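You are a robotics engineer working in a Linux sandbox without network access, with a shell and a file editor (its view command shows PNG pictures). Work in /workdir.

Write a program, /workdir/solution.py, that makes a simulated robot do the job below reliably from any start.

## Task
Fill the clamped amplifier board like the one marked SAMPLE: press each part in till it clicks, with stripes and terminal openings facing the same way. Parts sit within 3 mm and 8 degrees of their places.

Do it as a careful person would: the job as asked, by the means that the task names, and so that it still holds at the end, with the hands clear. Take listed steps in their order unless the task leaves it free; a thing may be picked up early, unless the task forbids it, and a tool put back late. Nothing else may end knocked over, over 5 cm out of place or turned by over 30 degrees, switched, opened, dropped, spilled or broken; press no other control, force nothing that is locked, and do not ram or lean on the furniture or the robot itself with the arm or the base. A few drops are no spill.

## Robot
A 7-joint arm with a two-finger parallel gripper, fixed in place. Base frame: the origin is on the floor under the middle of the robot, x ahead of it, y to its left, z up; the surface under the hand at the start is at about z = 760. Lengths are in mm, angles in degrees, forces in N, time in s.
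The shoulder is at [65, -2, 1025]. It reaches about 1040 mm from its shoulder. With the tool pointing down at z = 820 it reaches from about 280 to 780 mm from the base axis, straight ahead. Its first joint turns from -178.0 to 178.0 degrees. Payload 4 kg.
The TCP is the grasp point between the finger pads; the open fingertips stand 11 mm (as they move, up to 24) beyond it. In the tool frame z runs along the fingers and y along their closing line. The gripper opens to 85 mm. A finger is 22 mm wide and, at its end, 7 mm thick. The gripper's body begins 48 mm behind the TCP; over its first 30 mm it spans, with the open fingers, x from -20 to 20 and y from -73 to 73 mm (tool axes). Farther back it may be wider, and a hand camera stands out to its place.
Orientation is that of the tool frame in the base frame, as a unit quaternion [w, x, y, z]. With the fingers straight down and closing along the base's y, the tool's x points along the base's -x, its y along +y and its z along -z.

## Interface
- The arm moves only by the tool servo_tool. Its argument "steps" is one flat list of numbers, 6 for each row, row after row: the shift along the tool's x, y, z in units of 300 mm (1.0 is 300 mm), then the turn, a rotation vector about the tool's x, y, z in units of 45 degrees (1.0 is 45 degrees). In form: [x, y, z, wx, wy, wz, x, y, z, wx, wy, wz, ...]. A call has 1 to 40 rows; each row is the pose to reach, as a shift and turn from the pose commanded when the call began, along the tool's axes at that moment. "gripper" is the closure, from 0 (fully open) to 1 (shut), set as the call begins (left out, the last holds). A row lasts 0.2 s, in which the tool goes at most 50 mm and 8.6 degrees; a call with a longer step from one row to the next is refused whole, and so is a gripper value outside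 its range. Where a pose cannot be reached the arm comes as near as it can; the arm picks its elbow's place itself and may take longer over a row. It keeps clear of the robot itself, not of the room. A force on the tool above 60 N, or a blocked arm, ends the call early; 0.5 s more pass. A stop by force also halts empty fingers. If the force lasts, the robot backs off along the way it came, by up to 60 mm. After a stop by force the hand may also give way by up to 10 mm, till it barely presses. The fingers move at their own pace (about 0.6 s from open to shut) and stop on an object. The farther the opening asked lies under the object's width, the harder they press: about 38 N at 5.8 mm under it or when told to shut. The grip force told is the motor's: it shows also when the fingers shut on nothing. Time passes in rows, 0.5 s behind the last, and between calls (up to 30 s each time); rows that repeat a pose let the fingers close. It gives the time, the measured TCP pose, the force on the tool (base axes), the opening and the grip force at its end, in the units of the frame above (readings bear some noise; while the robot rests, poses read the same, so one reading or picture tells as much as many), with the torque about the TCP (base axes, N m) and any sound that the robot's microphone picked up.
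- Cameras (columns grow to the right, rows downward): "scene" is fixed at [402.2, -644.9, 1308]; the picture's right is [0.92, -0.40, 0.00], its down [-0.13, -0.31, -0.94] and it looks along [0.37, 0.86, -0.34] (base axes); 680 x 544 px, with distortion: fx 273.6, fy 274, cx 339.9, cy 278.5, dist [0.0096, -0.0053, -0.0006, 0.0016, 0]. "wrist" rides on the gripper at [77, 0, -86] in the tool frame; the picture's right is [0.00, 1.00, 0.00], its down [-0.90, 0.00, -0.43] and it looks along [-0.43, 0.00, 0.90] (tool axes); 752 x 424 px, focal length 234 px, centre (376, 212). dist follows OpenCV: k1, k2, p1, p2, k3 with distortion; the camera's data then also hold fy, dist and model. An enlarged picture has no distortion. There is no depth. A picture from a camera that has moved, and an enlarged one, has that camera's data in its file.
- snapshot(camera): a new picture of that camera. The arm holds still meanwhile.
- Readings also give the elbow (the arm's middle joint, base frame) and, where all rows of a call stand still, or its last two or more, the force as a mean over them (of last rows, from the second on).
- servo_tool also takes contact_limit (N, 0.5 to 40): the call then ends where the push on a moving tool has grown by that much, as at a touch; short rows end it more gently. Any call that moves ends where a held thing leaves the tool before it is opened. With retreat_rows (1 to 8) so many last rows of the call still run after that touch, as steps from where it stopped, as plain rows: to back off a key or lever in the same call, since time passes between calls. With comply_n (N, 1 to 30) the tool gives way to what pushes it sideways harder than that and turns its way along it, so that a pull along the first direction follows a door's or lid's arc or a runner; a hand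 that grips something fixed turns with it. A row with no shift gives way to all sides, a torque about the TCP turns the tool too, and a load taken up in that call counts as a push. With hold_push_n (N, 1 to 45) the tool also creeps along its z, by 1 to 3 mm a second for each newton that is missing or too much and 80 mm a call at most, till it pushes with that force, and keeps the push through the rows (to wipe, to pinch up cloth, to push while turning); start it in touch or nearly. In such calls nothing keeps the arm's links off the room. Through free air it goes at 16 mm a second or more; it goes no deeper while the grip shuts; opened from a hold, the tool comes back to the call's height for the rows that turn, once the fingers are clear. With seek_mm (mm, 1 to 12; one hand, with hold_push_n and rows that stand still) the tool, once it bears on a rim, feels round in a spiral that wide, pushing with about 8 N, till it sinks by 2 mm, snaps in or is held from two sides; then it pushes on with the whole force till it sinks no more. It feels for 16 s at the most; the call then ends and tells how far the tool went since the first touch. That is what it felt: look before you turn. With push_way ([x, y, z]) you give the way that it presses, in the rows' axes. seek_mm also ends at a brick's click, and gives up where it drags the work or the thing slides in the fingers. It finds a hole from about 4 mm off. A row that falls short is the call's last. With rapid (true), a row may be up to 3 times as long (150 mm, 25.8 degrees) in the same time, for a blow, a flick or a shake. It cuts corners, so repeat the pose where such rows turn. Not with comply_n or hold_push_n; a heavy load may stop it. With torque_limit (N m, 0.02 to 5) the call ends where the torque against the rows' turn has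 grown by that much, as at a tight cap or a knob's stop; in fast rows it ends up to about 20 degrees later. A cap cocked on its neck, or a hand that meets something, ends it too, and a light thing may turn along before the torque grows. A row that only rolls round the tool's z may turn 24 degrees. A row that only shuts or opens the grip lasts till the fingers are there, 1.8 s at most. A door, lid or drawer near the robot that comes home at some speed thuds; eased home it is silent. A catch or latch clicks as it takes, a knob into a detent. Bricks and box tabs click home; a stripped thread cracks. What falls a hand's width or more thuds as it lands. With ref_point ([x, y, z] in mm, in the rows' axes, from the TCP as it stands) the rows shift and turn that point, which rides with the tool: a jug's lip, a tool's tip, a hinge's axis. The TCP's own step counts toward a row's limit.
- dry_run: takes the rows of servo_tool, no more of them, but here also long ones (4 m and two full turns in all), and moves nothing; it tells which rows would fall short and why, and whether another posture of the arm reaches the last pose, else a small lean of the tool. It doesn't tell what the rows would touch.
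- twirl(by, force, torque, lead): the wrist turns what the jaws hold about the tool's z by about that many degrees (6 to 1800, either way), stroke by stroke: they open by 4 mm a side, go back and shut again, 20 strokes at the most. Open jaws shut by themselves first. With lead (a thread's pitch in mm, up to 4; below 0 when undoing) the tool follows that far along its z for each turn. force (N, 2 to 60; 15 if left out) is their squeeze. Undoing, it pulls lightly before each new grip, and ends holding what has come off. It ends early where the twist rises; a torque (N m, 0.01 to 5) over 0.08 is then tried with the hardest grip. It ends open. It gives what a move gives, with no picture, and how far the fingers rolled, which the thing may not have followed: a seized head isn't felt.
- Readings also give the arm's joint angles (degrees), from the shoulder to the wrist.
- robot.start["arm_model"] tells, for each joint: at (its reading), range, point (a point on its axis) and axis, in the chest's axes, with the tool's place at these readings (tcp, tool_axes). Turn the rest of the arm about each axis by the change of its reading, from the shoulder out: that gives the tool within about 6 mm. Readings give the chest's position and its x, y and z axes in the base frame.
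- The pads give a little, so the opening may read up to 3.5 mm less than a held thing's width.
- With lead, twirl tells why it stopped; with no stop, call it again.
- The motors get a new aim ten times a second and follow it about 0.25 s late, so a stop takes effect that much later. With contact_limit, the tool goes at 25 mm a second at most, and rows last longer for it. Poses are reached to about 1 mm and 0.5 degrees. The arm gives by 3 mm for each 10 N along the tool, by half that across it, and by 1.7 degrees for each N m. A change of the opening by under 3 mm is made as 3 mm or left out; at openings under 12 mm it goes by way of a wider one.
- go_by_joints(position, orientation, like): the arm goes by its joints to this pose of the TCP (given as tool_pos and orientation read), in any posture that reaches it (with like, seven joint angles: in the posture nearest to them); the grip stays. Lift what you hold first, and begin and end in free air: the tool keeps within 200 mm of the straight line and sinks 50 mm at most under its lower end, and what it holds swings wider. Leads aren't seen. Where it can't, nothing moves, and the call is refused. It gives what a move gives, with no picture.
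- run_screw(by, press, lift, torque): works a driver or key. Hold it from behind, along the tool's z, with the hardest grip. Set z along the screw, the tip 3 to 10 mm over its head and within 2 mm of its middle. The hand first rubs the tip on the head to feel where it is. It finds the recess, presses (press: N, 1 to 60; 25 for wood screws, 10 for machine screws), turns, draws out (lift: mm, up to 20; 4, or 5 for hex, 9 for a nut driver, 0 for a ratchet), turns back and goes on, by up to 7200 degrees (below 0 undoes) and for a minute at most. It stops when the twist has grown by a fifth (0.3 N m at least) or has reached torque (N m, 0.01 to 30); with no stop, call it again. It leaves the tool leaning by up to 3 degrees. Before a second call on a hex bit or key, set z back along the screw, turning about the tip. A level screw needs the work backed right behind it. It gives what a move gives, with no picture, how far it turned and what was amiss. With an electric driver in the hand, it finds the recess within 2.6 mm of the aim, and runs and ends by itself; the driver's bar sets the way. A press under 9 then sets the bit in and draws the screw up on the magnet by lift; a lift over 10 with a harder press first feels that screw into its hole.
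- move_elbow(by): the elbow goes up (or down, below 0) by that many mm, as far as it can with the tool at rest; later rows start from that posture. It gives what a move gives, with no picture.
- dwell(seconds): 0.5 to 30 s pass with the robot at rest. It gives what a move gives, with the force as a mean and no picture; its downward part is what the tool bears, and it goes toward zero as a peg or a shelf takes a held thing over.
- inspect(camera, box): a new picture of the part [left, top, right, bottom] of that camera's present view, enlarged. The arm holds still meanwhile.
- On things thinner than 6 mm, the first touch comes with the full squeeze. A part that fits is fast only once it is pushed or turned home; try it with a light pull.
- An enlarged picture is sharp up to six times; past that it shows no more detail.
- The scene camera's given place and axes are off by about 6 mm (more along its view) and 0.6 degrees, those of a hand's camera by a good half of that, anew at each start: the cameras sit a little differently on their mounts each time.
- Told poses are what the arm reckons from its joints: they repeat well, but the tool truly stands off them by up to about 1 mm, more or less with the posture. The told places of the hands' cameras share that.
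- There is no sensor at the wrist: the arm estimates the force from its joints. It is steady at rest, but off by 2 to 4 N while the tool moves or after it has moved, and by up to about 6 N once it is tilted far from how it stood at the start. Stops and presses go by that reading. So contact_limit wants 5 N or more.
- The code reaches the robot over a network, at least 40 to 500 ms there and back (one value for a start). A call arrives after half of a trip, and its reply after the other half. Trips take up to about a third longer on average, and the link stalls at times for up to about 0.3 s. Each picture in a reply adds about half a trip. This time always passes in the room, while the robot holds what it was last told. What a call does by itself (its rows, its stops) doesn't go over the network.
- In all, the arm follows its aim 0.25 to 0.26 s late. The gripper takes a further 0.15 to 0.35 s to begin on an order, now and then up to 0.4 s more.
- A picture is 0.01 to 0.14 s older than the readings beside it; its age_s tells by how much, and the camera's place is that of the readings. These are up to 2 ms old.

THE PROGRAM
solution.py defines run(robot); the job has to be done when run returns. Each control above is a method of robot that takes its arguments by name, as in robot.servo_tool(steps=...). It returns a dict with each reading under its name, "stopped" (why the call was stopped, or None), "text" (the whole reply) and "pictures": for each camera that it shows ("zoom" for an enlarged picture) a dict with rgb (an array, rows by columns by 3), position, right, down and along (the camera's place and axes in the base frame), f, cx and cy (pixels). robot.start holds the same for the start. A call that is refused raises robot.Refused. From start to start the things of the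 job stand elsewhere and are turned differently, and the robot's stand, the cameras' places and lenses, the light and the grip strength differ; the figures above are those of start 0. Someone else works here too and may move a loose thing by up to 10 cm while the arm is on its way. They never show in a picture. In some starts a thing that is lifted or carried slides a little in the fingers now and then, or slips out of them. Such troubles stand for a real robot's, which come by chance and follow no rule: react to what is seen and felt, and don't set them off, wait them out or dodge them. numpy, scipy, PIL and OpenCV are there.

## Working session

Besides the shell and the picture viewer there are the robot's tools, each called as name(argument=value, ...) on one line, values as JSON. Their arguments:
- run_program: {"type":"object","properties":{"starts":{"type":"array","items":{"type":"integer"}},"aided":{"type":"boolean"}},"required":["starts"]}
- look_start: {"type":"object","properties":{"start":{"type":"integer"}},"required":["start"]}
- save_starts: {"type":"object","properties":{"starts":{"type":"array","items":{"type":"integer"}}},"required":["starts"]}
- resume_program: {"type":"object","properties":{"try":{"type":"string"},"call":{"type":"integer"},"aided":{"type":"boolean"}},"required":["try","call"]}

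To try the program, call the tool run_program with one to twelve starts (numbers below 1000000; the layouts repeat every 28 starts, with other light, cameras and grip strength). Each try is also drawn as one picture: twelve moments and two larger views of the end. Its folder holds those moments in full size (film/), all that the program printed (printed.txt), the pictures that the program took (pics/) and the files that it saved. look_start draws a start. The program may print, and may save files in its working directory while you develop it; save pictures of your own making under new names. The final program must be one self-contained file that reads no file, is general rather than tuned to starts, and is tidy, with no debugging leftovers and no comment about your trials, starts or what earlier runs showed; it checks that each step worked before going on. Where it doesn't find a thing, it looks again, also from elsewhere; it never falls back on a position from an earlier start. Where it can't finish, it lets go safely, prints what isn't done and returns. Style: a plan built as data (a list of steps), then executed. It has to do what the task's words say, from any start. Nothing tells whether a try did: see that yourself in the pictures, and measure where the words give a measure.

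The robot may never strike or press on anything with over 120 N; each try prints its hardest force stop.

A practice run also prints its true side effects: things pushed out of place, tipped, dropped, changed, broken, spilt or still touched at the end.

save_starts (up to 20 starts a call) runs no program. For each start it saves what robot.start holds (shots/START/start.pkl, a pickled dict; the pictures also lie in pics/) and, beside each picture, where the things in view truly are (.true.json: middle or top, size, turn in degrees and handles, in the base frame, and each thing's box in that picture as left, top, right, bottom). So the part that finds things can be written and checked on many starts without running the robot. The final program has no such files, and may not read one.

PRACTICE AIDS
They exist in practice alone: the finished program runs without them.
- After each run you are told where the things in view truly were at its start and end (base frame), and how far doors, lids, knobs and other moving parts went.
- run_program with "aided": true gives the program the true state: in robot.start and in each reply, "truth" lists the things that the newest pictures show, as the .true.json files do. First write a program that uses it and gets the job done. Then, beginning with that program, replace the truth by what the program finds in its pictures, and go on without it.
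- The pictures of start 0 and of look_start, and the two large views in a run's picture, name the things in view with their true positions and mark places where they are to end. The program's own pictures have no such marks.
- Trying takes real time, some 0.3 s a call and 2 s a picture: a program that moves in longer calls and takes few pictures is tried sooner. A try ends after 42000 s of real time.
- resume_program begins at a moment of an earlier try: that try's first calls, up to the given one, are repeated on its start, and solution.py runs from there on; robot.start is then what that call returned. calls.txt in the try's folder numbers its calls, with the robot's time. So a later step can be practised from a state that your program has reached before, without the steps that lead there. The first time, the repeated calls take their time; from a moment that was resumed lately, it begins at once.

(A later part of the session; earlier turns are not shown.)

```bash
cd /workdir; cat src/p8*
```

```text
# ---------------------------------------------------------------- carrying out a move

HOVER = 20.0
PUSH = 45.0
SHAFT = 7.5


def frame_size(kind):
    """How many mm round a part a close picture takes in."""
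    return 0.6 * kind.size.max() + 14


def viewing_side(part, turn):
    """From where, relative to a part, the camera best sees its pins or its front."""
    kind, erect = part.kind, abs(part.pose.R[2, 2]) > 0.7
    front = heading(part.pose.R @ ((X if kind.round else -Y) if erect else -Z))
    return about(Z, front + turn) @ [115 if kind.round and kind.pin and not erect else 80, 0, 165]


def shows_pins(part, views):
    """Whether a lying part's underside faces one of the cameras, or a standing one was seen from all round."""
    underside = -part.pose.R[:, 2]
    if abs(underside[2]) > 0.7:
        return len(views) > 2 or part.kind is not RELAY
    return any(unit(view.pose.p - part.centre) @ underside > 0.1 for view in views)


class Transfer:
    """One planned move of one part, from reaching for it to letting go."""

    def __init__(self, job, part, planner, plan):
        self.job, self.hand, self.arm, self.part, self.kind = job, job.hand, job.arm, part, part.kind
        self.planner, (self.move, self.grip, self.target) = planner, plan
        self.hold = self.clicks = None
        self.steps = [self.reach, self.take, *[self.loosen] * job.bench.may_hold(part), self.bring,
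                      getattr(self, self.move.name), self.release]

    @property
    def tool(self):
        """The tool's pose that puts the part on its target."""
        return self.target @ self.hold.inv()

    def shun(self, reason):
        self.job.shunned.append(self.grip.tool)
        return Trouble(f"the {self.kind.name} {reason}")

    def reach(self):
        """Goes over the part and makes sure that it still lies there."""
        part, kind = self.part, self.kind
        self.arm.raise_elbow()
        self.hand.travel(self.grip.tool.shifted(30 * self.grip.up), gripper=closure(self.grip.opening))
        view = self.hand.picture(part.centre, frame_size(kind))
        spin = 0.01 if kind.round and abs(part.pose.R[2, 2]) > 0.9 else 3
        pose = refine(kind.fine, part.pose, [view], (1.5, 1.5, 0.05, 0.01, 0.01, spin), pivot=kind.middle)[0]
        shift = pose @ kind.middle - part.centre
        if judge(kind, [pose], [view])[1][0] < 0.2 or np.linalg.norm(shift) > 2.5:
            raise self.shun("is no longer where it was")
        self.grip.tool = self.grip.tool.shifted(shift)
        self.part = self.job.replace(part, Part(kind, part.pose.shifted(shift), origin=part.origin))

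    def take(self):
        if self.arm.lower(self.grip.tool, limit=7, up=self.grip.up) > 2 and self.arm.touched:
            raise self.shun("has something in the fingers' way")
        self.arm.run([self.arm.aim], gripper=1.0)
        if not min(self.kind.size) - 3.5 < self.arm.opening < self.grip.width + 2.5:
            raise self.shun("is not between the fingers")
        hold = self.arm.pose.inv() @ self.part.pose
        R = self.kind.squared(hold.R, Y)
        self.hold = Pose(hold @ self.kind.middle * [1, 0, 1] - R @ self.kind.middle, R)
        self.grip.width = self.arm.opening
        self.hand.load, self.hand.obstacles = self.hold @ self.kind.cloud, self.planner.reliefs[6]

    def lifts_foam(self, foot):
        """Rises a little and tells whether the foam has come along."""
        before = self.hand.picture(foot, 40)
        self.arm.rise(8)
        return foam_came_along(before, self.hand.picture(foot + 7 * Z, 40), foot)

    def loosen(self):
        """Draws the pins out of the foam, which is light and would come along with a part that is wedged in it."""
        start, foot = self.arm.aim, np.r_[self.part.centre[:2], self.hand.bench.foam.p[2]]
        levers = self.planner.levers(self.part, start, self.grip.width, 24)
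        for way in levers if self.part.upright else [[], *levers]:
            self.arm.run(way)
            top = self.arm.aim
            if self.lifts_foam(foot):
                self.arm.run([top.shifted(height * Z) for height in (6, 4, 2)] + way[::-2] + [start])
                continue
            self.arm.move(start.shifted(16 * Z))
            if not self.lifts_foam(foot):
                break
            self.arm.lower(start, limit=8)
        else:
            self.hold = self.hand.load = None
            raise self.shun("is stuck in the foam")
        if self.move.name != "insert":
            self.job.see_foam()
            self.planner = self.job.planner(self.part, self.planner.seat)
            self.choose_target()

    def choose_target(self):
        for _ in self.planner.moods():
            self.target = self.planner.target(self.kind, self.move, self.grip.width, self.hold)
            if self.target:
                return
        raise Trouble(f"the {self.kind.name} sits badly in the fingers")

    def check_hold(self):
        """Sees how the part sits in the fingers; returns whether it has slid out or swivelled."""
        if self.move.name == "lay" and self.arm.opening > min(self.kind.size) - 3.5:
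            return False
        if abs(self.arm.opening - self.grip.width) > 3.5:
            raise Trouble(f"the {self.kind.name} has slipped in the fingers")
        view = self.hand.picture(self.arm.pose @ self.hold @ self.kind.middle, frame_size(self.kind))
        before, self.hold = self.hold, fit_in_hand(self.kind, self.hold, view)
        rise = (view.tool.R @ (self.hold.p - before.p))[2]
        return angle(before.R[:, 2], self.hold.R[:, 2]) > 5 or not -3 < rise < 5

    def bring(self):
        """Carries the part over its target. One that has slid is not held well enough to be inserted."""
        self.arm.rise(10)
        for _ in range(3):
            self.hand.travel(self.tool.shifted(HOVER * Z))
            slid = self.check_hold()
            if slid and self.move.name == "insert":
                break
            if not self.planner.fits(self.kind, self.move, self.grip.width, self.hold, self.target):
                self.choose_target()
            elif not slid:
                return
        raise Trouble(f"the {self.kind.name} does not sit still in the fingers")

    def lay(self):
        self.arm.lower(self.tool, past=4, limit=5)

    def trials(self, gap):
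        """Tool poses round the planned one, likeliest first, in which the pins may find the slot."""
        step = 0.8 if self.kind in FUSES else 1.5
        if self.part.blind:
            alongs, turns, doubt, count = (0,), np.arange(-90, 90, 11.25), 25, 64
        else:
            alongs, turns, doubt, count = (0, step, -step), range(-48, 49, 12), *((12, 36) if self.kind.round else (1, 15))
        options = sorted(product(alongs, (0, 0.9, -0.9, 1.8, -1.8, 2.7, -2.7), turns),
                         key=lambda option: (option[0] / 0.8) ** 2 + option[1] ** 2 + abs(wrap(option[2], 90)) / doubt)
        for along, across, turn in options[:count]:
            for flip in (0, 180) if self.part.blind else (0,):
                goal = self.target @ Pose([along, across, 0], about(Z, turn + flip)) @ self.hold.inv()
                if self.planner.has_room(goal.shifted((gap + 1) * Z), self.grip.width, 1) and self.planner.reachable(goal):
                    yield goal
                    break

    def feel_for_slot(self):
        """Whether the pins go in: all the way, or well deeper than beside the slot. Ends if the part has shifted."""
        gap = release_gap(self.kind, self.target, self.tool, self.grip.width)
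        goals, touches, deep, lowest = list(self.trials(gap)), [], max(2.2, gap + 1.3), np.inf
        while goals:
            goal = goals.pop(0)
            self.arm.move(goal.shifted(9.5 * Z))
            left = self.arm.lower(goal, past=-gap, limit=5)
            if left < deep:
                return True
            if left > np.clip(lowest + 1.8, PIN + 1.5, PIN + 3):
                break
            self.arm.rise(4)
            deep, lowest = max(deep, min(left - 2, 4.0)), min(lowest, left)
            goals[:0] = [earlier for height, earlier in touches if height < deep]
            touches = [touch for touch in [*touches, (left, goal)] if touch[0] >= deep]
        return False

    def stand(self):
        if not self.kind.pin:
            self.lay()
        elif not self.feel_for_slot():
            self.bring()
            if not self.feel_for_slot():
                raise Trouble(f"the pins of the {self.kind.name} do not find the slot")

    def insert(self):
        """Feels for the holes and presses the part in, till it clicks or slides in the fingers."""
        self.clicks = self.arm.clicks
        entry, play = (PIN, 2.5) if self.kind.pin else (SHAFT, 5)
        for turn in (0, 9, -9, 18, -18) if self.kind.round else (0, 0):
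            goal = self.target @ Pose(R=about(Z, turn)) @ self.hold.inv()
            self.arm.move(goal.shifted(HOVER * Z))
            touch = self.arm.lower(goal, past=3)
            if touch > entry + 3 and self.arm.lower(goal, past=3) > entry + 3.5:
                raise Trouble(f"something is in the way of the {self.kind.name}")
            if self.arm.clicks <= self.clicks:
                self.arm.seek(PUSH)
            *aside, height = self.arm.pose.p - goal.p
            if self.arm.clicks > self.clicks or (height < 0.5 * entry and np.hypot(*aside) < play):
                self.arm.run([self.arm.aim.shifted(-0.7 * Z)])
                return
            if height < touch - 1.5:
                break
            self.arm.rise(12)
        raise Trouble(f"the {self.kind.name} does not find its holes")

    def release(self):
        self.arm.open_to(max(self.arm.opening + 8, 12.5))
        self.hold = self.hand.load = None
        self.arm.rise(np.clip(self.hand.table + TRAVEL - self.arm.aim.p[2], 25, 120))

    def give_up(self, anyhow):
        """Lets go. A part that is still held is first put back, stood in a slot, or set down on the foam anyhow."""
        if self.hold and self.arm.opening > 1.5:
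            self.move, self.target = self.planner.parking(self.part, self.grip.width, self.hold, anyhow)
            self.arm.rise(10)
            self.hand.travel(self.tool.shifted(HOVER * Z))
            try:
                getattr(self, self.move.name)()
            except Trouble:
                self.lay()
            self.part = self.job.replace(self.part, Part(self.kind, self.target))
        self.release()


# ---------------------------------------------------------------- the job


class Job:
    """What is known of the bench and the parts, and the steps that fill the board."""

    def __init__(self, robot):
        self.hand = Hand(robot)
        self.arm = self.hand.arm
        self.seats, self.fitted, self.parts, self.slots, self.shunned, self.setbacks = {}, {}, [], [], [], []
        self.model = self.clutter = self.transfer = None
        self.strays = np.zeros((0, 3))
        self.silent = set()

    @property
    def bench(self):
        return self.hand.bench

    @property
    def known(self):
        return [*self.parts, *self.fitted.values()]

    def relief(self, without=None):
        relief = Relief(self.bench.board, np.maximum(self.bench.relief.heights, self.clutter.heights))
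        relief.add_block(Box(self.model, [-120, -95, 0], [120, 75, 36]))
        relief.add_points(self.strays)
        for block in self.bench.pots:
            relief.add_block(block)
        for part in self.known:
            if part is not without:
                relief.add_part(part)
        return relief

    def planner(self, part, seat=None):
        return Planner(self.arm.kinematics, self.bench, self.relief(part), self.slots, self.shunned, seat)

    def replace(self, old, new):
        self.parts = [part for part in [*self.parts, new] if part and part is not old]
        self.hand.obstacles = self.relief().grown(7)
        return new

    def read_sample(self):
        rough = self.hand.find_sample()
        views = self.hand.look_over(rough)
        self.model = locate_sample(views, rough)
        readings = {place: read_place(views, self.model, place)[0] for place in PLACES}
        if np.median([match for _, match, _, _ in readings.values()]) < 0.35:
            raise Trouble("the sample cannot be made out")
        self.seats = {place: (kind, seat) for place, (_, _, kind, seat) in readings.items()}

    def missing(self):
        """The kinds of the parts that are neither fitted nor known to lie anywhere."""
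        kinds = [kind for place, (kind, _) in self.seats.items() if place not in self.fitted]
        for part in self.parts:
            kinds.remove(part.kind)
        return kinds

    def wanted(self, part):
        return part.kind in self.missing() and not any(map(part.overlaps, self.known))

    def note_clutter(self, views, before, leads=()):
        self.clutter = clutter_relief(self.bench, views, [*self.parts, *leads], before)
        self.replace(None, None)

    def still_there(self, part, views):
        kind, near = part.kind, nearest(views, part.centre)
        pose = refine(kind.fine, part.pose, near, (1, 1, 0.5, 0.01, 0.01, 2), pivot=kind.middle)[0]
        return len(near) < 2 or judge(kind, [pose], near)[1][0] > LIKELY

    def search(self, wide):
        """Surveys the table, forgets the parts that have gone and finds those that are still wanted.

        Faint finds, and those that give trouble, count only if nothing better turns up.
        """
        views = self.hand.survey(wide)
        present = [part for part in self.parts if self.still_there(part, views)]
        doubtful = [part for part in present if not part.origin and (part.score < SURE or self.setbacks_of(part) > 1)]
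        self.parts, self.strays = [part for part in present if part not in doubtful], np.zeros((0, 3))
        corners = ((-160, self.bench.edge), (620, 250)) if wide else ((-50, self.bench.edge), (540, 190))
        leads = self.bench.find(self.missing(), views, *corners, self.known)
        clutter = self.clutter
        self.note_clutter(views, clutter, [lead for lead in leads if lead.score > SURE])
        for lead in filter(self.wanted, leads):
            with suppress(Trouble):
                part = lead if lead.score > SURE else self.study(lead)
                if part and part.score > 0.52 and self.wanted(part):
                    (self.parts if part.score > SURE else doubtful).append(part)
        for part in filter(self.wanted, sorted(doubtful, key=lambda part: -part.score)):
            self.parts.append(part)
        self.note_clutter(views, clutter)
        for view in sorted(views, key=lambda view: -np.linalg.norm(view.pose.p - self.bench.foam.p)):
            self.note_slots(view)

    def find_parts(self):
        self.search(wide=False)
        if self.missing() or any(part.score < SURE for part in self.parts):
            self.search(wide=True)

    def study(self, part):
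        """The part as close pictures show it, or None if it is not there."""
        kind, bench = part.kind, self.bench
        views, best = [], part
        for turn in (40, -40, 180, 90):
            if len(views) < 2 or not (best.upright or shows_pins(best, views)):
                eye = viewing_side(best, turn if len(views) < 2 else 0)
            else:
                eye = viewing_side(part, turn)
            views.append(self.hand.look(part.centre, part.centre + eye, frame_size(kind)))
            if len(views) > 1:
                options = [bench.polish(kind, [part.pose], views, bool(part.origin))]
                if not part.origin or options[0].score < SURE:
                    options.append(bench.climb(kind, *bench.guesses(kind, part.centre, views)[1:], views))
                best = max(options, key=lambda option: option.score)
                if (part.origin == "stand" and best.upright or shows_pins(best, views)) and (best.score > SURE or len(views) > 2):
                    break
        if best.score < 0.42:
            return None
        align(views, best)
        best = bench.polish(kind, [best.pose], views, bool(part.origin))
        if kind is CHOKE and best.upright:
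            R = part.pose.R if part.origin == "stand" else bench.foam.R @ about(Z, 90)
            best.put(Pose(best.pose.p, rot(shortest_turn(R[:, 2], best.pose.R[:, 2])) @ R))
        return Part(kind, best.pose, best.score, part.origin if best.upright == part.upright else None)

    def see_foam(self):
        """Where the foam now lies, with the parts on it, its open slots and anything unknown."""
        before = self.bench
        view = self.hand.look_at_foam()
        shift = self.bench.foam @ before.foam.inv()
        self.slots = [(shift @ middle, length) for middle, length in self.slots]
        self.note_slots(view)
        for part in self.parts:
            if before.on_foam(part.centre):
                part.put(shift @ part.pose)
        self.strays = find_strays(view, self.bench.foam, self.parts)

    def note_slots(self, view):
        fresh = find_slots(view, self.bench.foam)
        self.slots = fresh + [(middle, length) for middle, length in self.slots
                              if not view.shows(middle + circle(length / 2 + 5, 8), 4).all()
                              and all(np.linalg.norm(middle - other) > 12 for other, _ in fresh)]

    def setbacks_of(self, part):
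        return sum(np.linalg.norm(part.centre - spot) < 12 for spot in self.setbacks)

    def awkwardness(self, part):
        """Parts on the board and the foam come first, as they are in the way; then those with room round them.

        Wedged parts come last, since freeing them may tip the foam and let its neighbours slip under it.
        """
        setbacks = self.setbacks_of(part)
        if self.bench.may_hold(part):
            return setbacks + 5 + part.blind
        if part.origin or self.bench.on_board(part.centre):
            return setbacks - 3
        if self.bench.on_foam(part.centre):
            return setbacks - 2 + (not part.upright)
        around = part.centre + np.vstack([circle(part.kind.width / 2 + gap, 24) for gap in (6, 12, 20)])
        return setbacks + (self.relief(part).at(around) > self.bench.table + 2).mean() + (part.kind in FUSES)

    def order(self):
        """The places that are still empty, in the order in which their parts are best taken."""
        empty, places = [place for place in self.seats if place not in self.fitted], []
        for part in sorted(self.parts, key=self.awkwardness):
            places.append(next(place for place in empty if self.seats[place][0] is part.kind and place not in places))
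        return places + [place for place in empty if place not in places]

    def locate(self, kind):
        """The handiest part of that kind, freshly seen; if it has gone, the table is searched again."""
        for search in (False, True):
            if search:
                self.find_parts()
            part = min((part for part in self.parts if part.kind is kind), key=self.awkwardness, default=None)
            if part and part.origin != "stand":
                self.see_foam()
            if part and not self.planner(part).standing(kind):
                for view in self.hand.look_into_corners():
                    self.note_slots(view)
            if part and self.setbacks_of(part) and not self.bench.on_foam(part.centre):
                self.note_clutter(self.hand.look_round(part.centre, self.setbacks_of(part) > 1), self.clutter)
            if part and self.replace(part, seen := self.study(part)):
                return seen
        raise Trouble(f"no {kind.name} is to be found")

    def fill(self, place):
        """Brings a part to its place, by way of the foam if it first has to be turned upright."""
        kind, seat = self.seats[place]
        for _ in range(8):
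            part = self.locate(kind)
            self.setbacks.append(part.centre)
            planner = self.planner(part, seat)
            plan = planner.plan(part)
            if not plan:
                self.drag(part, planner)
                continue
            self.transfer = transfer = Transfer(self, part, planner, plan)
            for step in transfer.steps:
                step()
            self.transfer = None
            self.setbacks.pop()
            moved = Part(kind, transfer.target, origin=transfer.move.name)
            if transfer.move.name == "insert":
                self.fitted[place] = moved
                self.replace(transfer.part, None)
                return self.secure(place, transfer.clicks)
            self.replace(transfer.part, moved)
        raise Trouble(f"the {kind.name} does not come upright")

    def drag(self, part, planner):
        """Slides a part out of a tight spot, once it is plain that waiting for its neighbours to go does not help."""
        if self.setbacks_of(part) < 3 or (part.upright and part.kind.pin):
            raise Trouble(f"there is no room to take the {part.kind.name}")
        tool, shift, moved = planner.dragging(part)
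        self.hand.travel(tool.shifted(HOVER * Z), gripper=1.0)
        if abs(self.arm.lower(tool, past=3)) > 2.5:
            raise Trouble(f"the {part.kind.name} is not felt where it is seen")
        start = self.arm.aim.shifted(-2 * Z)
        self.arm.run([start] + blend(start, start.shifted(shift), step=2))
        self.arm.rise(60)
        self.replace(part, moved)

    def secure(self, place, clicks):
        """Makes sure of a part that has gone in without a click: presses it, and if it stays silent, looks at it."""
        if self.arm.clicks <= clicks:
            self.silent.add(place)
            self.press(place)
        if place in self.silent:
            self.check_board()
            if place not in self.fitted:
                self.find_parts()
                raise Trouble(f"the {self.seats[place][0].name} is not in its holes")

    def press(self, place):
        """Pushes a part home from above with the shut fingers, unless it stands too high to be in its holes."""
        part, clicks = self.fitted[place], self.arm.clicks
        tool = self.planner(part).pressing(part)
        self.hand.travel(tool.shifted(HOVER * Z), gripper=1.0)
        height = self.arm.lower(tool, past=4)
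        if self.arm.clicks <= clicks and self.arm.touched and height < (part.kind.pin or SHAFT) - 0.3:
            self.arm.push()
        if self.arm.clicks > clicks:
            self.silent.discard(place)
        self.arm.rise(60)

    def press_home(self):
        """While a click is missing, presses the parts once more, beginning with those that stayed silent."""
        for place in sorted(self.fitted, key=lambda place: place not in self.silent):
            if self.arm.clicks < len(self.fitted):
                self.press(place)

    def check_board(self):
        """Compares the board with the sample; places that clearly differ count as empty again."""
        views = self.hand.look_over(self.bench.board)
        for place in list(self.fitted):
            wanted_kind, wanted_seat = self.seats[place]
            options = read_place(views, self.bench.board, place)
            if not any(kind is wanted_kind and angle_between(seat, wanted_seat) < 90
                       and match > 0.15 and evidence >= options[0][0] - 0.2 * abs(options[0][0])
                       for evidence, match, kind, seat in options):
                del self.fitted[place]
                self.silent.discard(place)

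    def recover(self):
        """Frees the hand after a step has gone wrong, and finds out what has become of the part in work."""
        transfer, self.transfer = self.transfer, None
        setbacks = (Trouble, self.hand.robot.Refused)
        for anyhow in (False, False, True):
            with suppress(*setbacks):
                if transfer:
                    transfer.give_up(anyhow)
            with suppress(*setbacks):
                self.hand.get_clear()
            if self.hand.load is None:
                break
        self.hand.load = None
        with suppress(*setbacks):
            if transfer and not self.replace(transfer.part, self.study(transfer.part)):
                self.find_parts()


def execute(job, plan):
    """Works through a list of (name, action) steps, giving each a second try; returns whether all were done."""
    done = True
    for name, action in plan:
        for _ in range(2):
            try:
                action()
                break
            except (Trouble, job.hand.robot.Refused) as trouble:
                print(f"{name}: {trouble}")
                job.recover()
        else:
            done = False
    return done


def run(robot):
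    job = Job(robot)
    preparation = [("measure the bench", job.hand.learn_bench), ("read the sample", job.read_sample)]
    if all(execute(job, [step]) for step in preparation):
        for _ in range(4):
            if len(job.fitted) < len(PLACES) and execute(job, [("find the parts", job.find_parts)]):
                plan = [(f"fit {place.name}", partial(job.fill, place)) for place in job.order()]
                execute(job, plan + [("check the board", job.check_board)])
        execute(job, [("press all parts home", job.press_home)])
    job.recover()
    empty = [place.name for place in PLACES if place not in job.fitted]
    if empty:
        print("not done, still empty: " + ", ".join(empty))
    if job.arm.clicks < len(job.fitted):
        print(f"not done: {len(job.fitted) - job.arm.clicks} of the fitted parts did not click")
    elif not empty:
        print("all parts have clicked in")
```

```bash
cd /workdir; cat src/p5_bench*; tail -70 runs/031_start42/log.txt | cut -c1-220
```

```text
# ---------------------------------------------------------------- the bench and the parts on it

BOARD_LEVEL, FOAM_LEVEL, PLATE_LEVEL = 21.6, 13.0, 5.0
BOARD_SIZE, FOAM_SIZE = (210.0, 140.0), (237.0, 174.0)
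SURE, LIKELY = 0.62, 0.3


class Relief:
    """Heights of things on a 1 mm grid that lies along the board's axes."""

    CORNER, SIZE = np.array([-480, -400]), np.array([1240, 860])

    def __init__(self, frame, heights):
        self.frame, self.heights = frame, np.full(self.SIZE[::-1], heights, np.float32)

    def copy(self):
        return Relief(self.frame, self.heights)

    def cells(self, points):
        flat = (points[..., :2] - self.frame.p[:2]) @ self.frame.R[:2, :2] - self.CORNER
        return np.clip(np.round(flat).astype(int), 0, self.SIZE - 1)

    def at(self, points):
        cells = self.cells(points)
        return self.heights[cells[..., 1], cells[..., 0]]

    def add_block(self, block):
        cover = np.zeros(self.heights.shape, np.uint8)
        cv2.fillConvexPoly(cover, cv2.convexHull(self.cells(block.corners()).astype(np.int32)), 1)
        np.maximum(self.heights, block.top(), out=self.heights, where=cover > 0)

    def add_points(self, points):
        for shift in rectangle(0.8, 0.8):
            cells = self.cells(points + shift)
            np.maximum.at(self.heights, (cells[:, 1], cells[:, 0]), points[:, 2])

    def add_part(self, part):
        self.add_points(part.pose @ part.kind.points)

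    def grown(self, radius):
        """With all things wider by that many mm, or narrower."""
        return Relief(self.frame, (cv2.dilate if radius > 0 else cv2.erode)(self.heights, disc(abs(radius))))


class Part:
    """A part as last seen; `origin` tells who put it there: None, or the name of the move."""

    def __init__(self, kind, pose, score=1.0, origin=None):
        self.kind, self.score, self.origin = kind, score, origin
        self.put(pose)

    def put(self, pose):
        self.pose, self.centre, self.box = pose, pose @ self.kind.middle, Box(pose, self.kind.low, self.kind.high)
        self.upright = pose.R[2, 2] > 0.9

    @property
    def blind(self):
        """Whether nothing tells which way its pins stand."""
        return self.kind is CHOKE and self.upright and self.origin != "stand"

    def overlaps(self, other):
        return min(self.box.distance(other.centre), other.box.distance(self.centre)) < 1.5


class Bench:
    """What is known of the furniture round the board."""

    def __init__(self, board, foam, edge):
        self.board, self.table = board, board.p[2] - BOARD_LEVEL
        self.base = board.at_height(self.table)
        self.foam = foam.at_height(self.table + FOAM_LEVEL)
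        self.edge = edge
        half = np.array(FOAM_SIZE) / 2
        self.blocks = [Box(self.base, [-700, edge, -30], [900, 600, 0], "table"),
                       Box(self.foam, [*-half, -FOAM_LEVEL], [*half, 0], "foam"),
                       Box(self.base, [-118, -95, 0], [118, 73, PLATE_LEVEL], "dark"),
                       Box(self.base, [-113, -50, 0], [113, 50, BOARD_LEVEL - 0.3], "dark"),
                       Box(self.base, [-100, -65, 0], [100, 65, BOARD_LEVEL - 0.3], "dark"),
                       Box(board, [-105, -70, -1.6], [105, 70, 0], "red")]
        self.relief = Relief(board, self.table)
        for block in self.blocks[1:]:
            self.relief.add_block(block)
        self.support = self.relief.grown(-2)
        self.pots = [Box(board @ Pose([x, y, 0]), [-r, -r, 0], [r, r, top], "metal")
                     for x, y in ((56, -40), (88, -40)) for r, top in ((7, 9), (3, 20.5))]

    def on_foam(self, point, rim=0):
        return (np.abs((self.foam.inv() @ point)[:2]) < np.divide(FOAM_SIZE, 2) + rim).all()

    def on_board(self, point):
        return (np.abs((self.board.inv() @ point)[:2]) < np.divide(BOARD_SIZE, 2)).all()

    def may_hold(self, part):
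        """Whether the part's pins may be wedged in the foam."""
        pinned = part.kind.pin > 0 and part.pose.R[2, 2] > 0.6 and not part.origin
        return bool(pinned) and any(self.on_foam(tip, 3) for tip in part.pose @ part.kind.tips)

    def drop(self, kind, R, centres):
        """Origins of a part that is let down onto the furniture with these axes over these points."""
        hull = (kind.cloud - kind.middle) @ np.swapaxes(R, 1, 2) + centres[:, None]
        ground = self.support.at(hull)
        gaps, sunk = ground - hull[..., 2], (R[:, 2, 2] > 0.9) & (ground.max(1) > self.table + 10)
        gaps[:, kind.cloud[:, 2] < 0] -= 99 * sunk[:, None]
        return centres + gaps.max(1)[:, None] * Z - R @ kind.middle

    def spots(self, kind, views, low, high):
        """Places between two corners of the board's frame where the part's main paint shows, best first."""
        points = self.base @ (np.stack(np.meshgrid(*map(np.arange, low, high, (2, 2))), -1) @ np.eye(2, 3))
        points[..., 2] = self.support.at(points) + kind.depth * 0.65
        votes = count = 0
        for view in views:
            shown = view.shows(points)
            votes += shown * sample(view.patches(kind.paint, 0.25 * kind.depth), view.project(points))
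            count += shown
        votes = votes / (count + 0.5)
        votes -= 0.8 * blur(votes, 0.3 * kind.width) * (kind is HEAT_SINK)
        peaks = (votes == ndimage.maximum_filter(votes, int(kind.depth / 2) | 3)) & (votes > 0.08)
        return points[peaks][np.argsort(-votes[peaks])][:30]

    def guesses(self, kind, spot, views):
        """Scores, axes and origins of the likeliest ways in which the part may rest near a spot."""
        rests = kind.rests()
        if self.support.at(spot + circle(kind.width / 2, 8)).max() < self.table + 10 and kind.pin:
            rests = rests[rests[:, 2, 2] < 0.9]
        R = (about(Z, np.arange(0, 360, 20))[:, None] @ rests).reshape(-1, 3, 3)
        shifts = np.vstack([circle(0.2 * kind.width, 4), np.zeros(3)])
        R, centres = R.repeat(len(shifts), 0), np.tile(spot + shifts, (len(R), 1))
        p = self.drop(kind, R, centres)
        scores = rate(kind.rough, R, p, views)[0]
        chosen = []
        for index in np.argsort(-scores)[:150]:
            if all(np.trace(R[index].T @ R[other]) < 2.2 for other in chosen) and len(chosen) < 6:
                chosen.append(index)
        return scores[chosen], R[chosen], p[chosen]

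    def climb(self, kind, R, p, views, count=60):
        """Improves several poses at once by random steps; returns the best part."""
        rng = np.random.default_rng(0)
        for size in (1.0, 0.8, 0.6, 0.45, 0.3, 0.2):
            noise = rng.normal(size=(len(R), count, 6)) * size
            noise[:, :count // 2, 2:4] = noise[:, 0] = 0
            leaning = rot((noise[..., 2:5] * [16, 16, 12]).reshape(-1, 3))
            rolled = about(Z, noise[..., 5].ravel() * 25 * kind.round)
            axes = leaning @ R.repeat(count, 0) @ rolled
            centres = (p + R @ kind.middle).repeat(count, 0) + noise[..., :2].reshape(-1, 2) @ np.eye(2, 3) * 3
            origins = self.drop(kind, axes, centres)
            scores = rate(kind.rough, axes, origins, views, size < 0.5)[0].reshape(len(R), count)
            best = scores.argmax(1) + count * np.arange(len(R))
            best = best[np.argsort(-scores.max(1))][:6 if size > 0.7 else 3]
            R, p = axes[best], origins[best]
        return self.polish(kind, [Pose(*pair) for pair in zip(p, R)], views)

    def settled(self, kind, pose):
        """The nearest pose in which the part rests flat."""
        R = kind.squared(pose.R, Z)
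        return Pose(self.drop(kind, R[None], (pose @ kind.middle)[None])[0], R)

    def polish(self, kind, poses, views, loose=False):
        """Fits the poses and their look-alikes to the edges; returns the best as a part.

        On level ground a part rests flat, unless it leans on something or its pins may be wedged.
        """
        def crooked(pose):
            flat = self.settled(kind, pose)
            askew = angle_between(pose, flat) + max(abs(pose.p[2] - flat.p[2]) - 0.8, 0)
            free = askew < 16 and (loose or pose.R[2, 2] < 0.9) if kind.pin else askew < 30
            return ramp(askew, 0.5, 2) * (0.4 if free and np.ptp(self.relief.at(pose @ kind.hull)) < 1 else 0.06)

        def best(options, doubt):
            R, p = np.array([pose.R for pose in options]), np.array([pose.p for pose in options])
            evidence, match = rate(kind.fine, R, p, views, True)
            afloat = np.abs(self.drop(kind, R, p + R @ kind.middle) - p)[:, 2] - 0.6 * kind.pin * (R[:, 2, 2] > 0.9)
            doubt = doubt + 0.3 * ramp(afloat, 2, 5) + 0.04 * (R[:, 2, 2] < -0.7)
            index = (evidence - doubt * np.abs(evidence)).argmax()
            return options[index], match[index] - doubt[index]

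        def fitted(starts):
            options = list(starts)
            for pose in starts:
                flat = self.settled(kind, pose)
                slack = (3, 3, 0.2, 15 if kind.round and abs(flat.R[2, 2]) < 0.5 else 0.01, 0.01, 15)
                options += [refine(kind.fine, pose, views, pivot=kind.middle)[0],
                            refine(kind.fine, flat, views, slack, about(Z, heading(flat.R[:, 2])), kind.middle)[0]]
            return best(options, np.array([crooked(pose) for pose in options]))
        pose, _ = fitted(poses)
        twin, _ = best([pose @ twin for twin in kind.twins], 0.0)
        pose, score = fitted([twin])
        return Part(kind, pose, score - self.doubt(kind, pose, views))

    def doubt(self, kind, pose, views):
        """What speaks against a find: it looks like something else, is a piece of it, or stands where pins cannot."""
        def apart(gap):
            return self.relief.at(pose @ kind.middle + circle(kind.width / 2 + gap, 24)).max() < self.table + 1
        on_pins = kind.pin > 0 and pose.R[2, 2] > 0.85 and apart(5)
        return (0.25 * oversize(kind, pose, views) + 0.3 * sleeved(kind, pose, views)
                + 0.3 * (apart(25) and enclosed(kind, pose, views)) + 0.5 * on_pins)

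    def find(self, wanted, views, low, high, known=()):
        """All that looks like one of the wanted kinds between two corners of the board's frame, best first."""
        found = []
        for kind in (kind for kind in KINDS if kind in wanted):
            leads, mine, count = [], [], wanted.count(kind)
            for spot in self.spots(kind, views, low, high):
                near = nearest(views, spot)
                if len(near) > 1 and all(part.box.distance(spot) > 1 for part in [*known, *found] if part.score > SURE):
                    leads.append((near, *self.guesses(kind, spot, near)))
            leads.sort(key=lambda lead: -lead[1][0])
            for near, scores, R, p in leads:
                sure = [part for part in mine if part.score > SURE]
                if len(sure) >= count and scores[0] < 0.85 * leads[count - 1][1][0]:
                    break
                if not any(map(Part(kind, Pose(p[0], R[0])).overlaps, sure)):
                    part = self.climb(kind, R, p, near)
                    if not any(part.overlaps(other) and other.score > part.score for other in mine):
                        mine = [other for other in mine if not part.overlaps(other)] + [part]
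            found += mine
        return sorted((part for part in found if part.score > LIKELY), key=lambda part: -part.score)


def nearest(views, spot):
    """The pictures that show a spot largest."""
    return sorted((view for view in views if view.shows(spot, 15)), key=lambda view: -view.scale(spot))[:5]
[1027 2568s] foam [269.5 -12.1  -8.6] 0.2 slots 16
[1031 2574s] study purple capacitor at [-41.1 -57.4  11. ] tilt 0 score 0.91 moved 0.6 2 ERR [-0.  -0.1 -0.3] yaw 1 tilt 0
[1031 2574s] PLAN insert purple capacitor lean 0 w 13.0 open 21.0 merit 0.93
[1034 2584s]   hover match 0.81 shift [0. 0. 0.] J [ 54.  46.  29.  84. 155. -56. -51.]
[1035 2589s]   lower left -0.1  Fz 1.0 
[1036 2590s]   took 12.9 F [-0.5, 0.5, 1.1]
[1040 2595s]   foam came along False tilt 32 13.3
[1044 2600s]   foam came along True tilt 0 12.9
[1045 2603s]   lower left 5.8 touch Fz 0.1 
[1045 2603s] TROUBLE the purple capacitor is stuck in the foam J [ 58.  50.  36.  85. 147. -56. -45.]
[1054 2616s] study purple capacitor at [-40.7 -57.5  12.7] tilt 3 score 0.79 moved 1.8 3 ERR [ 0.1 -0.4 -0.5] yaw 0 tilt 3
[1054 2616s] == C6
[1056 2620s] foam [268.7 -11.6  -8.6] 1.0 slots 16
[1060 2626s] study purple capacitor at [-40.9 -57.6  13.4] tilt 3 score 0.78 moved 0.7 0 ERR [-0.1 -0.3  0.1] yaw 1 tilt 3
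[1060 2626s] PLAN stand purple capacitor lean 2 w 13.0 open 21.0 merit 0.77
[1063 2654s]   hover match 1.00 shift [0.2 0.3 0. ] J [ 47.  44.  18.  84. 163. -53. 155.]
[1064 2658s]   lower left -0.3  Fz 2.4 
[1065 2660s]   took 12.9 F [-0.4, 0.6, 2.6]
[1069 2666s]   foam came along False tilt 42 12.9
[1073 2671s]   foam came along False tilt 2 12.9
[1075 2674s] foam [269.7  -9.9  -8.6] 1.1 slots 17
[1078 2683s]   in hand match shift [ 0.1 -0.   0.1] turn -0.0  ERR [ 0.1 -0.8 -0.1] yaw 2 tilt 1
[1080 2687s]   lower left 0.0  Fz 1.6 
[1086 2699s] study purple capacitor at [-0.1 18.3 10.1] tilt 0 score 0.97 moved 0.6 1 ERR [-0.  -0.7 -0.2] yaw -0 tilt 0
[1086 2699s] PLAN insert purple capacitor lean 0 w 13.0 open 21.0 merit 0.89
[1090 2713s]   hover match 0.99 shift [-0.  -0.1 -0. ] J [ 47.  56.  28.  61. 155. -69. 114.]
[1091 2718s]   lower left -0.2  Fz 1.3 
[1092 2719s]   took 12.9 F [0.1, 1.0, 1.4]
[1095 2724s]   in hand match shift [0.2 0.  0.1] turn 0.0  ERR [1.2 0.3 0.4] yaw -0 tilt 1
[1097 2730s]   lower left 1.4 touch Fz 2.5 
[1098 2734s]   seek [-0.1, -0.2, -2.2] snap 2: it sank and bears again, or is held from two sides;  Fz 0.5
[1099 2734s]   INSERTED purple capacitor 18 off [-0.1  0.3 -1.1]
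[1109 2750s] sample  C1:l6/30 L1:c7 K1:r8 C7:f7 VOL:k6 C3:g7/37 C5:p7/34 J1:t6/4 J2:t6/8 C4:g5/23 L2:c5 K2:r9 BASS:k5 C8:f5 HS1:h6 C2:l7/35 F2:b4/251 F1:r3/107 C6:p6/26 fitted 19 clicks 18
[1111 2762s]   lower left 6.3 touch Fz 2.0 
[1114 2770s]   lower left 1.0 touch Fz 2.1 
[1116 2776s]   push None [-1.1, -1.2, 2.6] 18
[1119 2784s]   lower left 1.3 touch Fz 2.5 
[1121 2789s]   push None [-2.0, -1.5, 5.1] 18
[1124 2798s]   lower left 1.6 touch Fz 2.7 
[1126 2803s]   push None [-3.0, -1.9, 6.2] 18
[1129 2812s]   lower left 1.7 touch Fz 2.3 
[1131 2816s]   push None [-1.3, -1.1, 5.6] 18
[1134 2825s]   lower left 0.3 touch Fz 2.1 
[1136 2831s]   push None [-1.4, 0.0, 4.6] 18
[1139 2840s]   lower left 1.3 touch Fz 3.1 
[1141 2845s]   push None [-1.3, -1.6, 5.9] 18
[1144 2853s]   lower left 1.4 touch Fz 2.0 
[1146 2858s]   push None [-0.9, -1.4, 4.8] 18
[1149 2866s]   lower left 1.8 touch Fz 3.2 
[1151 2871s]   push None [-0.4, -0.8, 4.9] 18
[1154 2880s]   lower left 1.8 touch Fz 2.6 
[1156 2886s]   push None [-1.9, -0.6, 6.7] 18
[1159 2894s]   lower left 1.4 touch Fz 2.8 
[1161 2899s]   push None [-1.2, -1.1, 6.0] 18
[1164 2906s]   lower left 1.4 touch Fz 3.3 
[1166 2912s]   push None [-1.0, -1.4, 5.3] 18
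[1169 2920s]   lower left 1.7 touch Fz 2.4 
[1171 2926s]   push None [-0.3, 0.0, 4.6] 18
[1174 2935s]   lower left 0.4 touch Fz 1.7 
[1176 2941s]   push None [-2.3, 0.2, 4.7] 18
[1179 2949s]   lower left 1.8 touch Fz 2.9 
[1181 2954s]   push None [-2.5, -1.7, 7.2] 18
[1184 2963s]   lower left 1.6 touch Fz 2.3 
[1186 2968s]   push None [-0.7, -2.1, 5.0] 18
[1189 2976s]   lower left 1.0 touch Fz 2.6 
[1191 2982s]   push None [0.0, 0.0, 3.6] 18
[1194 2990s]   lower left 1.6 touch Fz 1.9 
[1196 2995s]   push None [-2.0, -2.0, 6.9] 18
[1199 3004s]   lower left 1.4 touch Fz 1.7 
[1201 3009s]   push None [-1.9, -2.4, 4.3] 18
```

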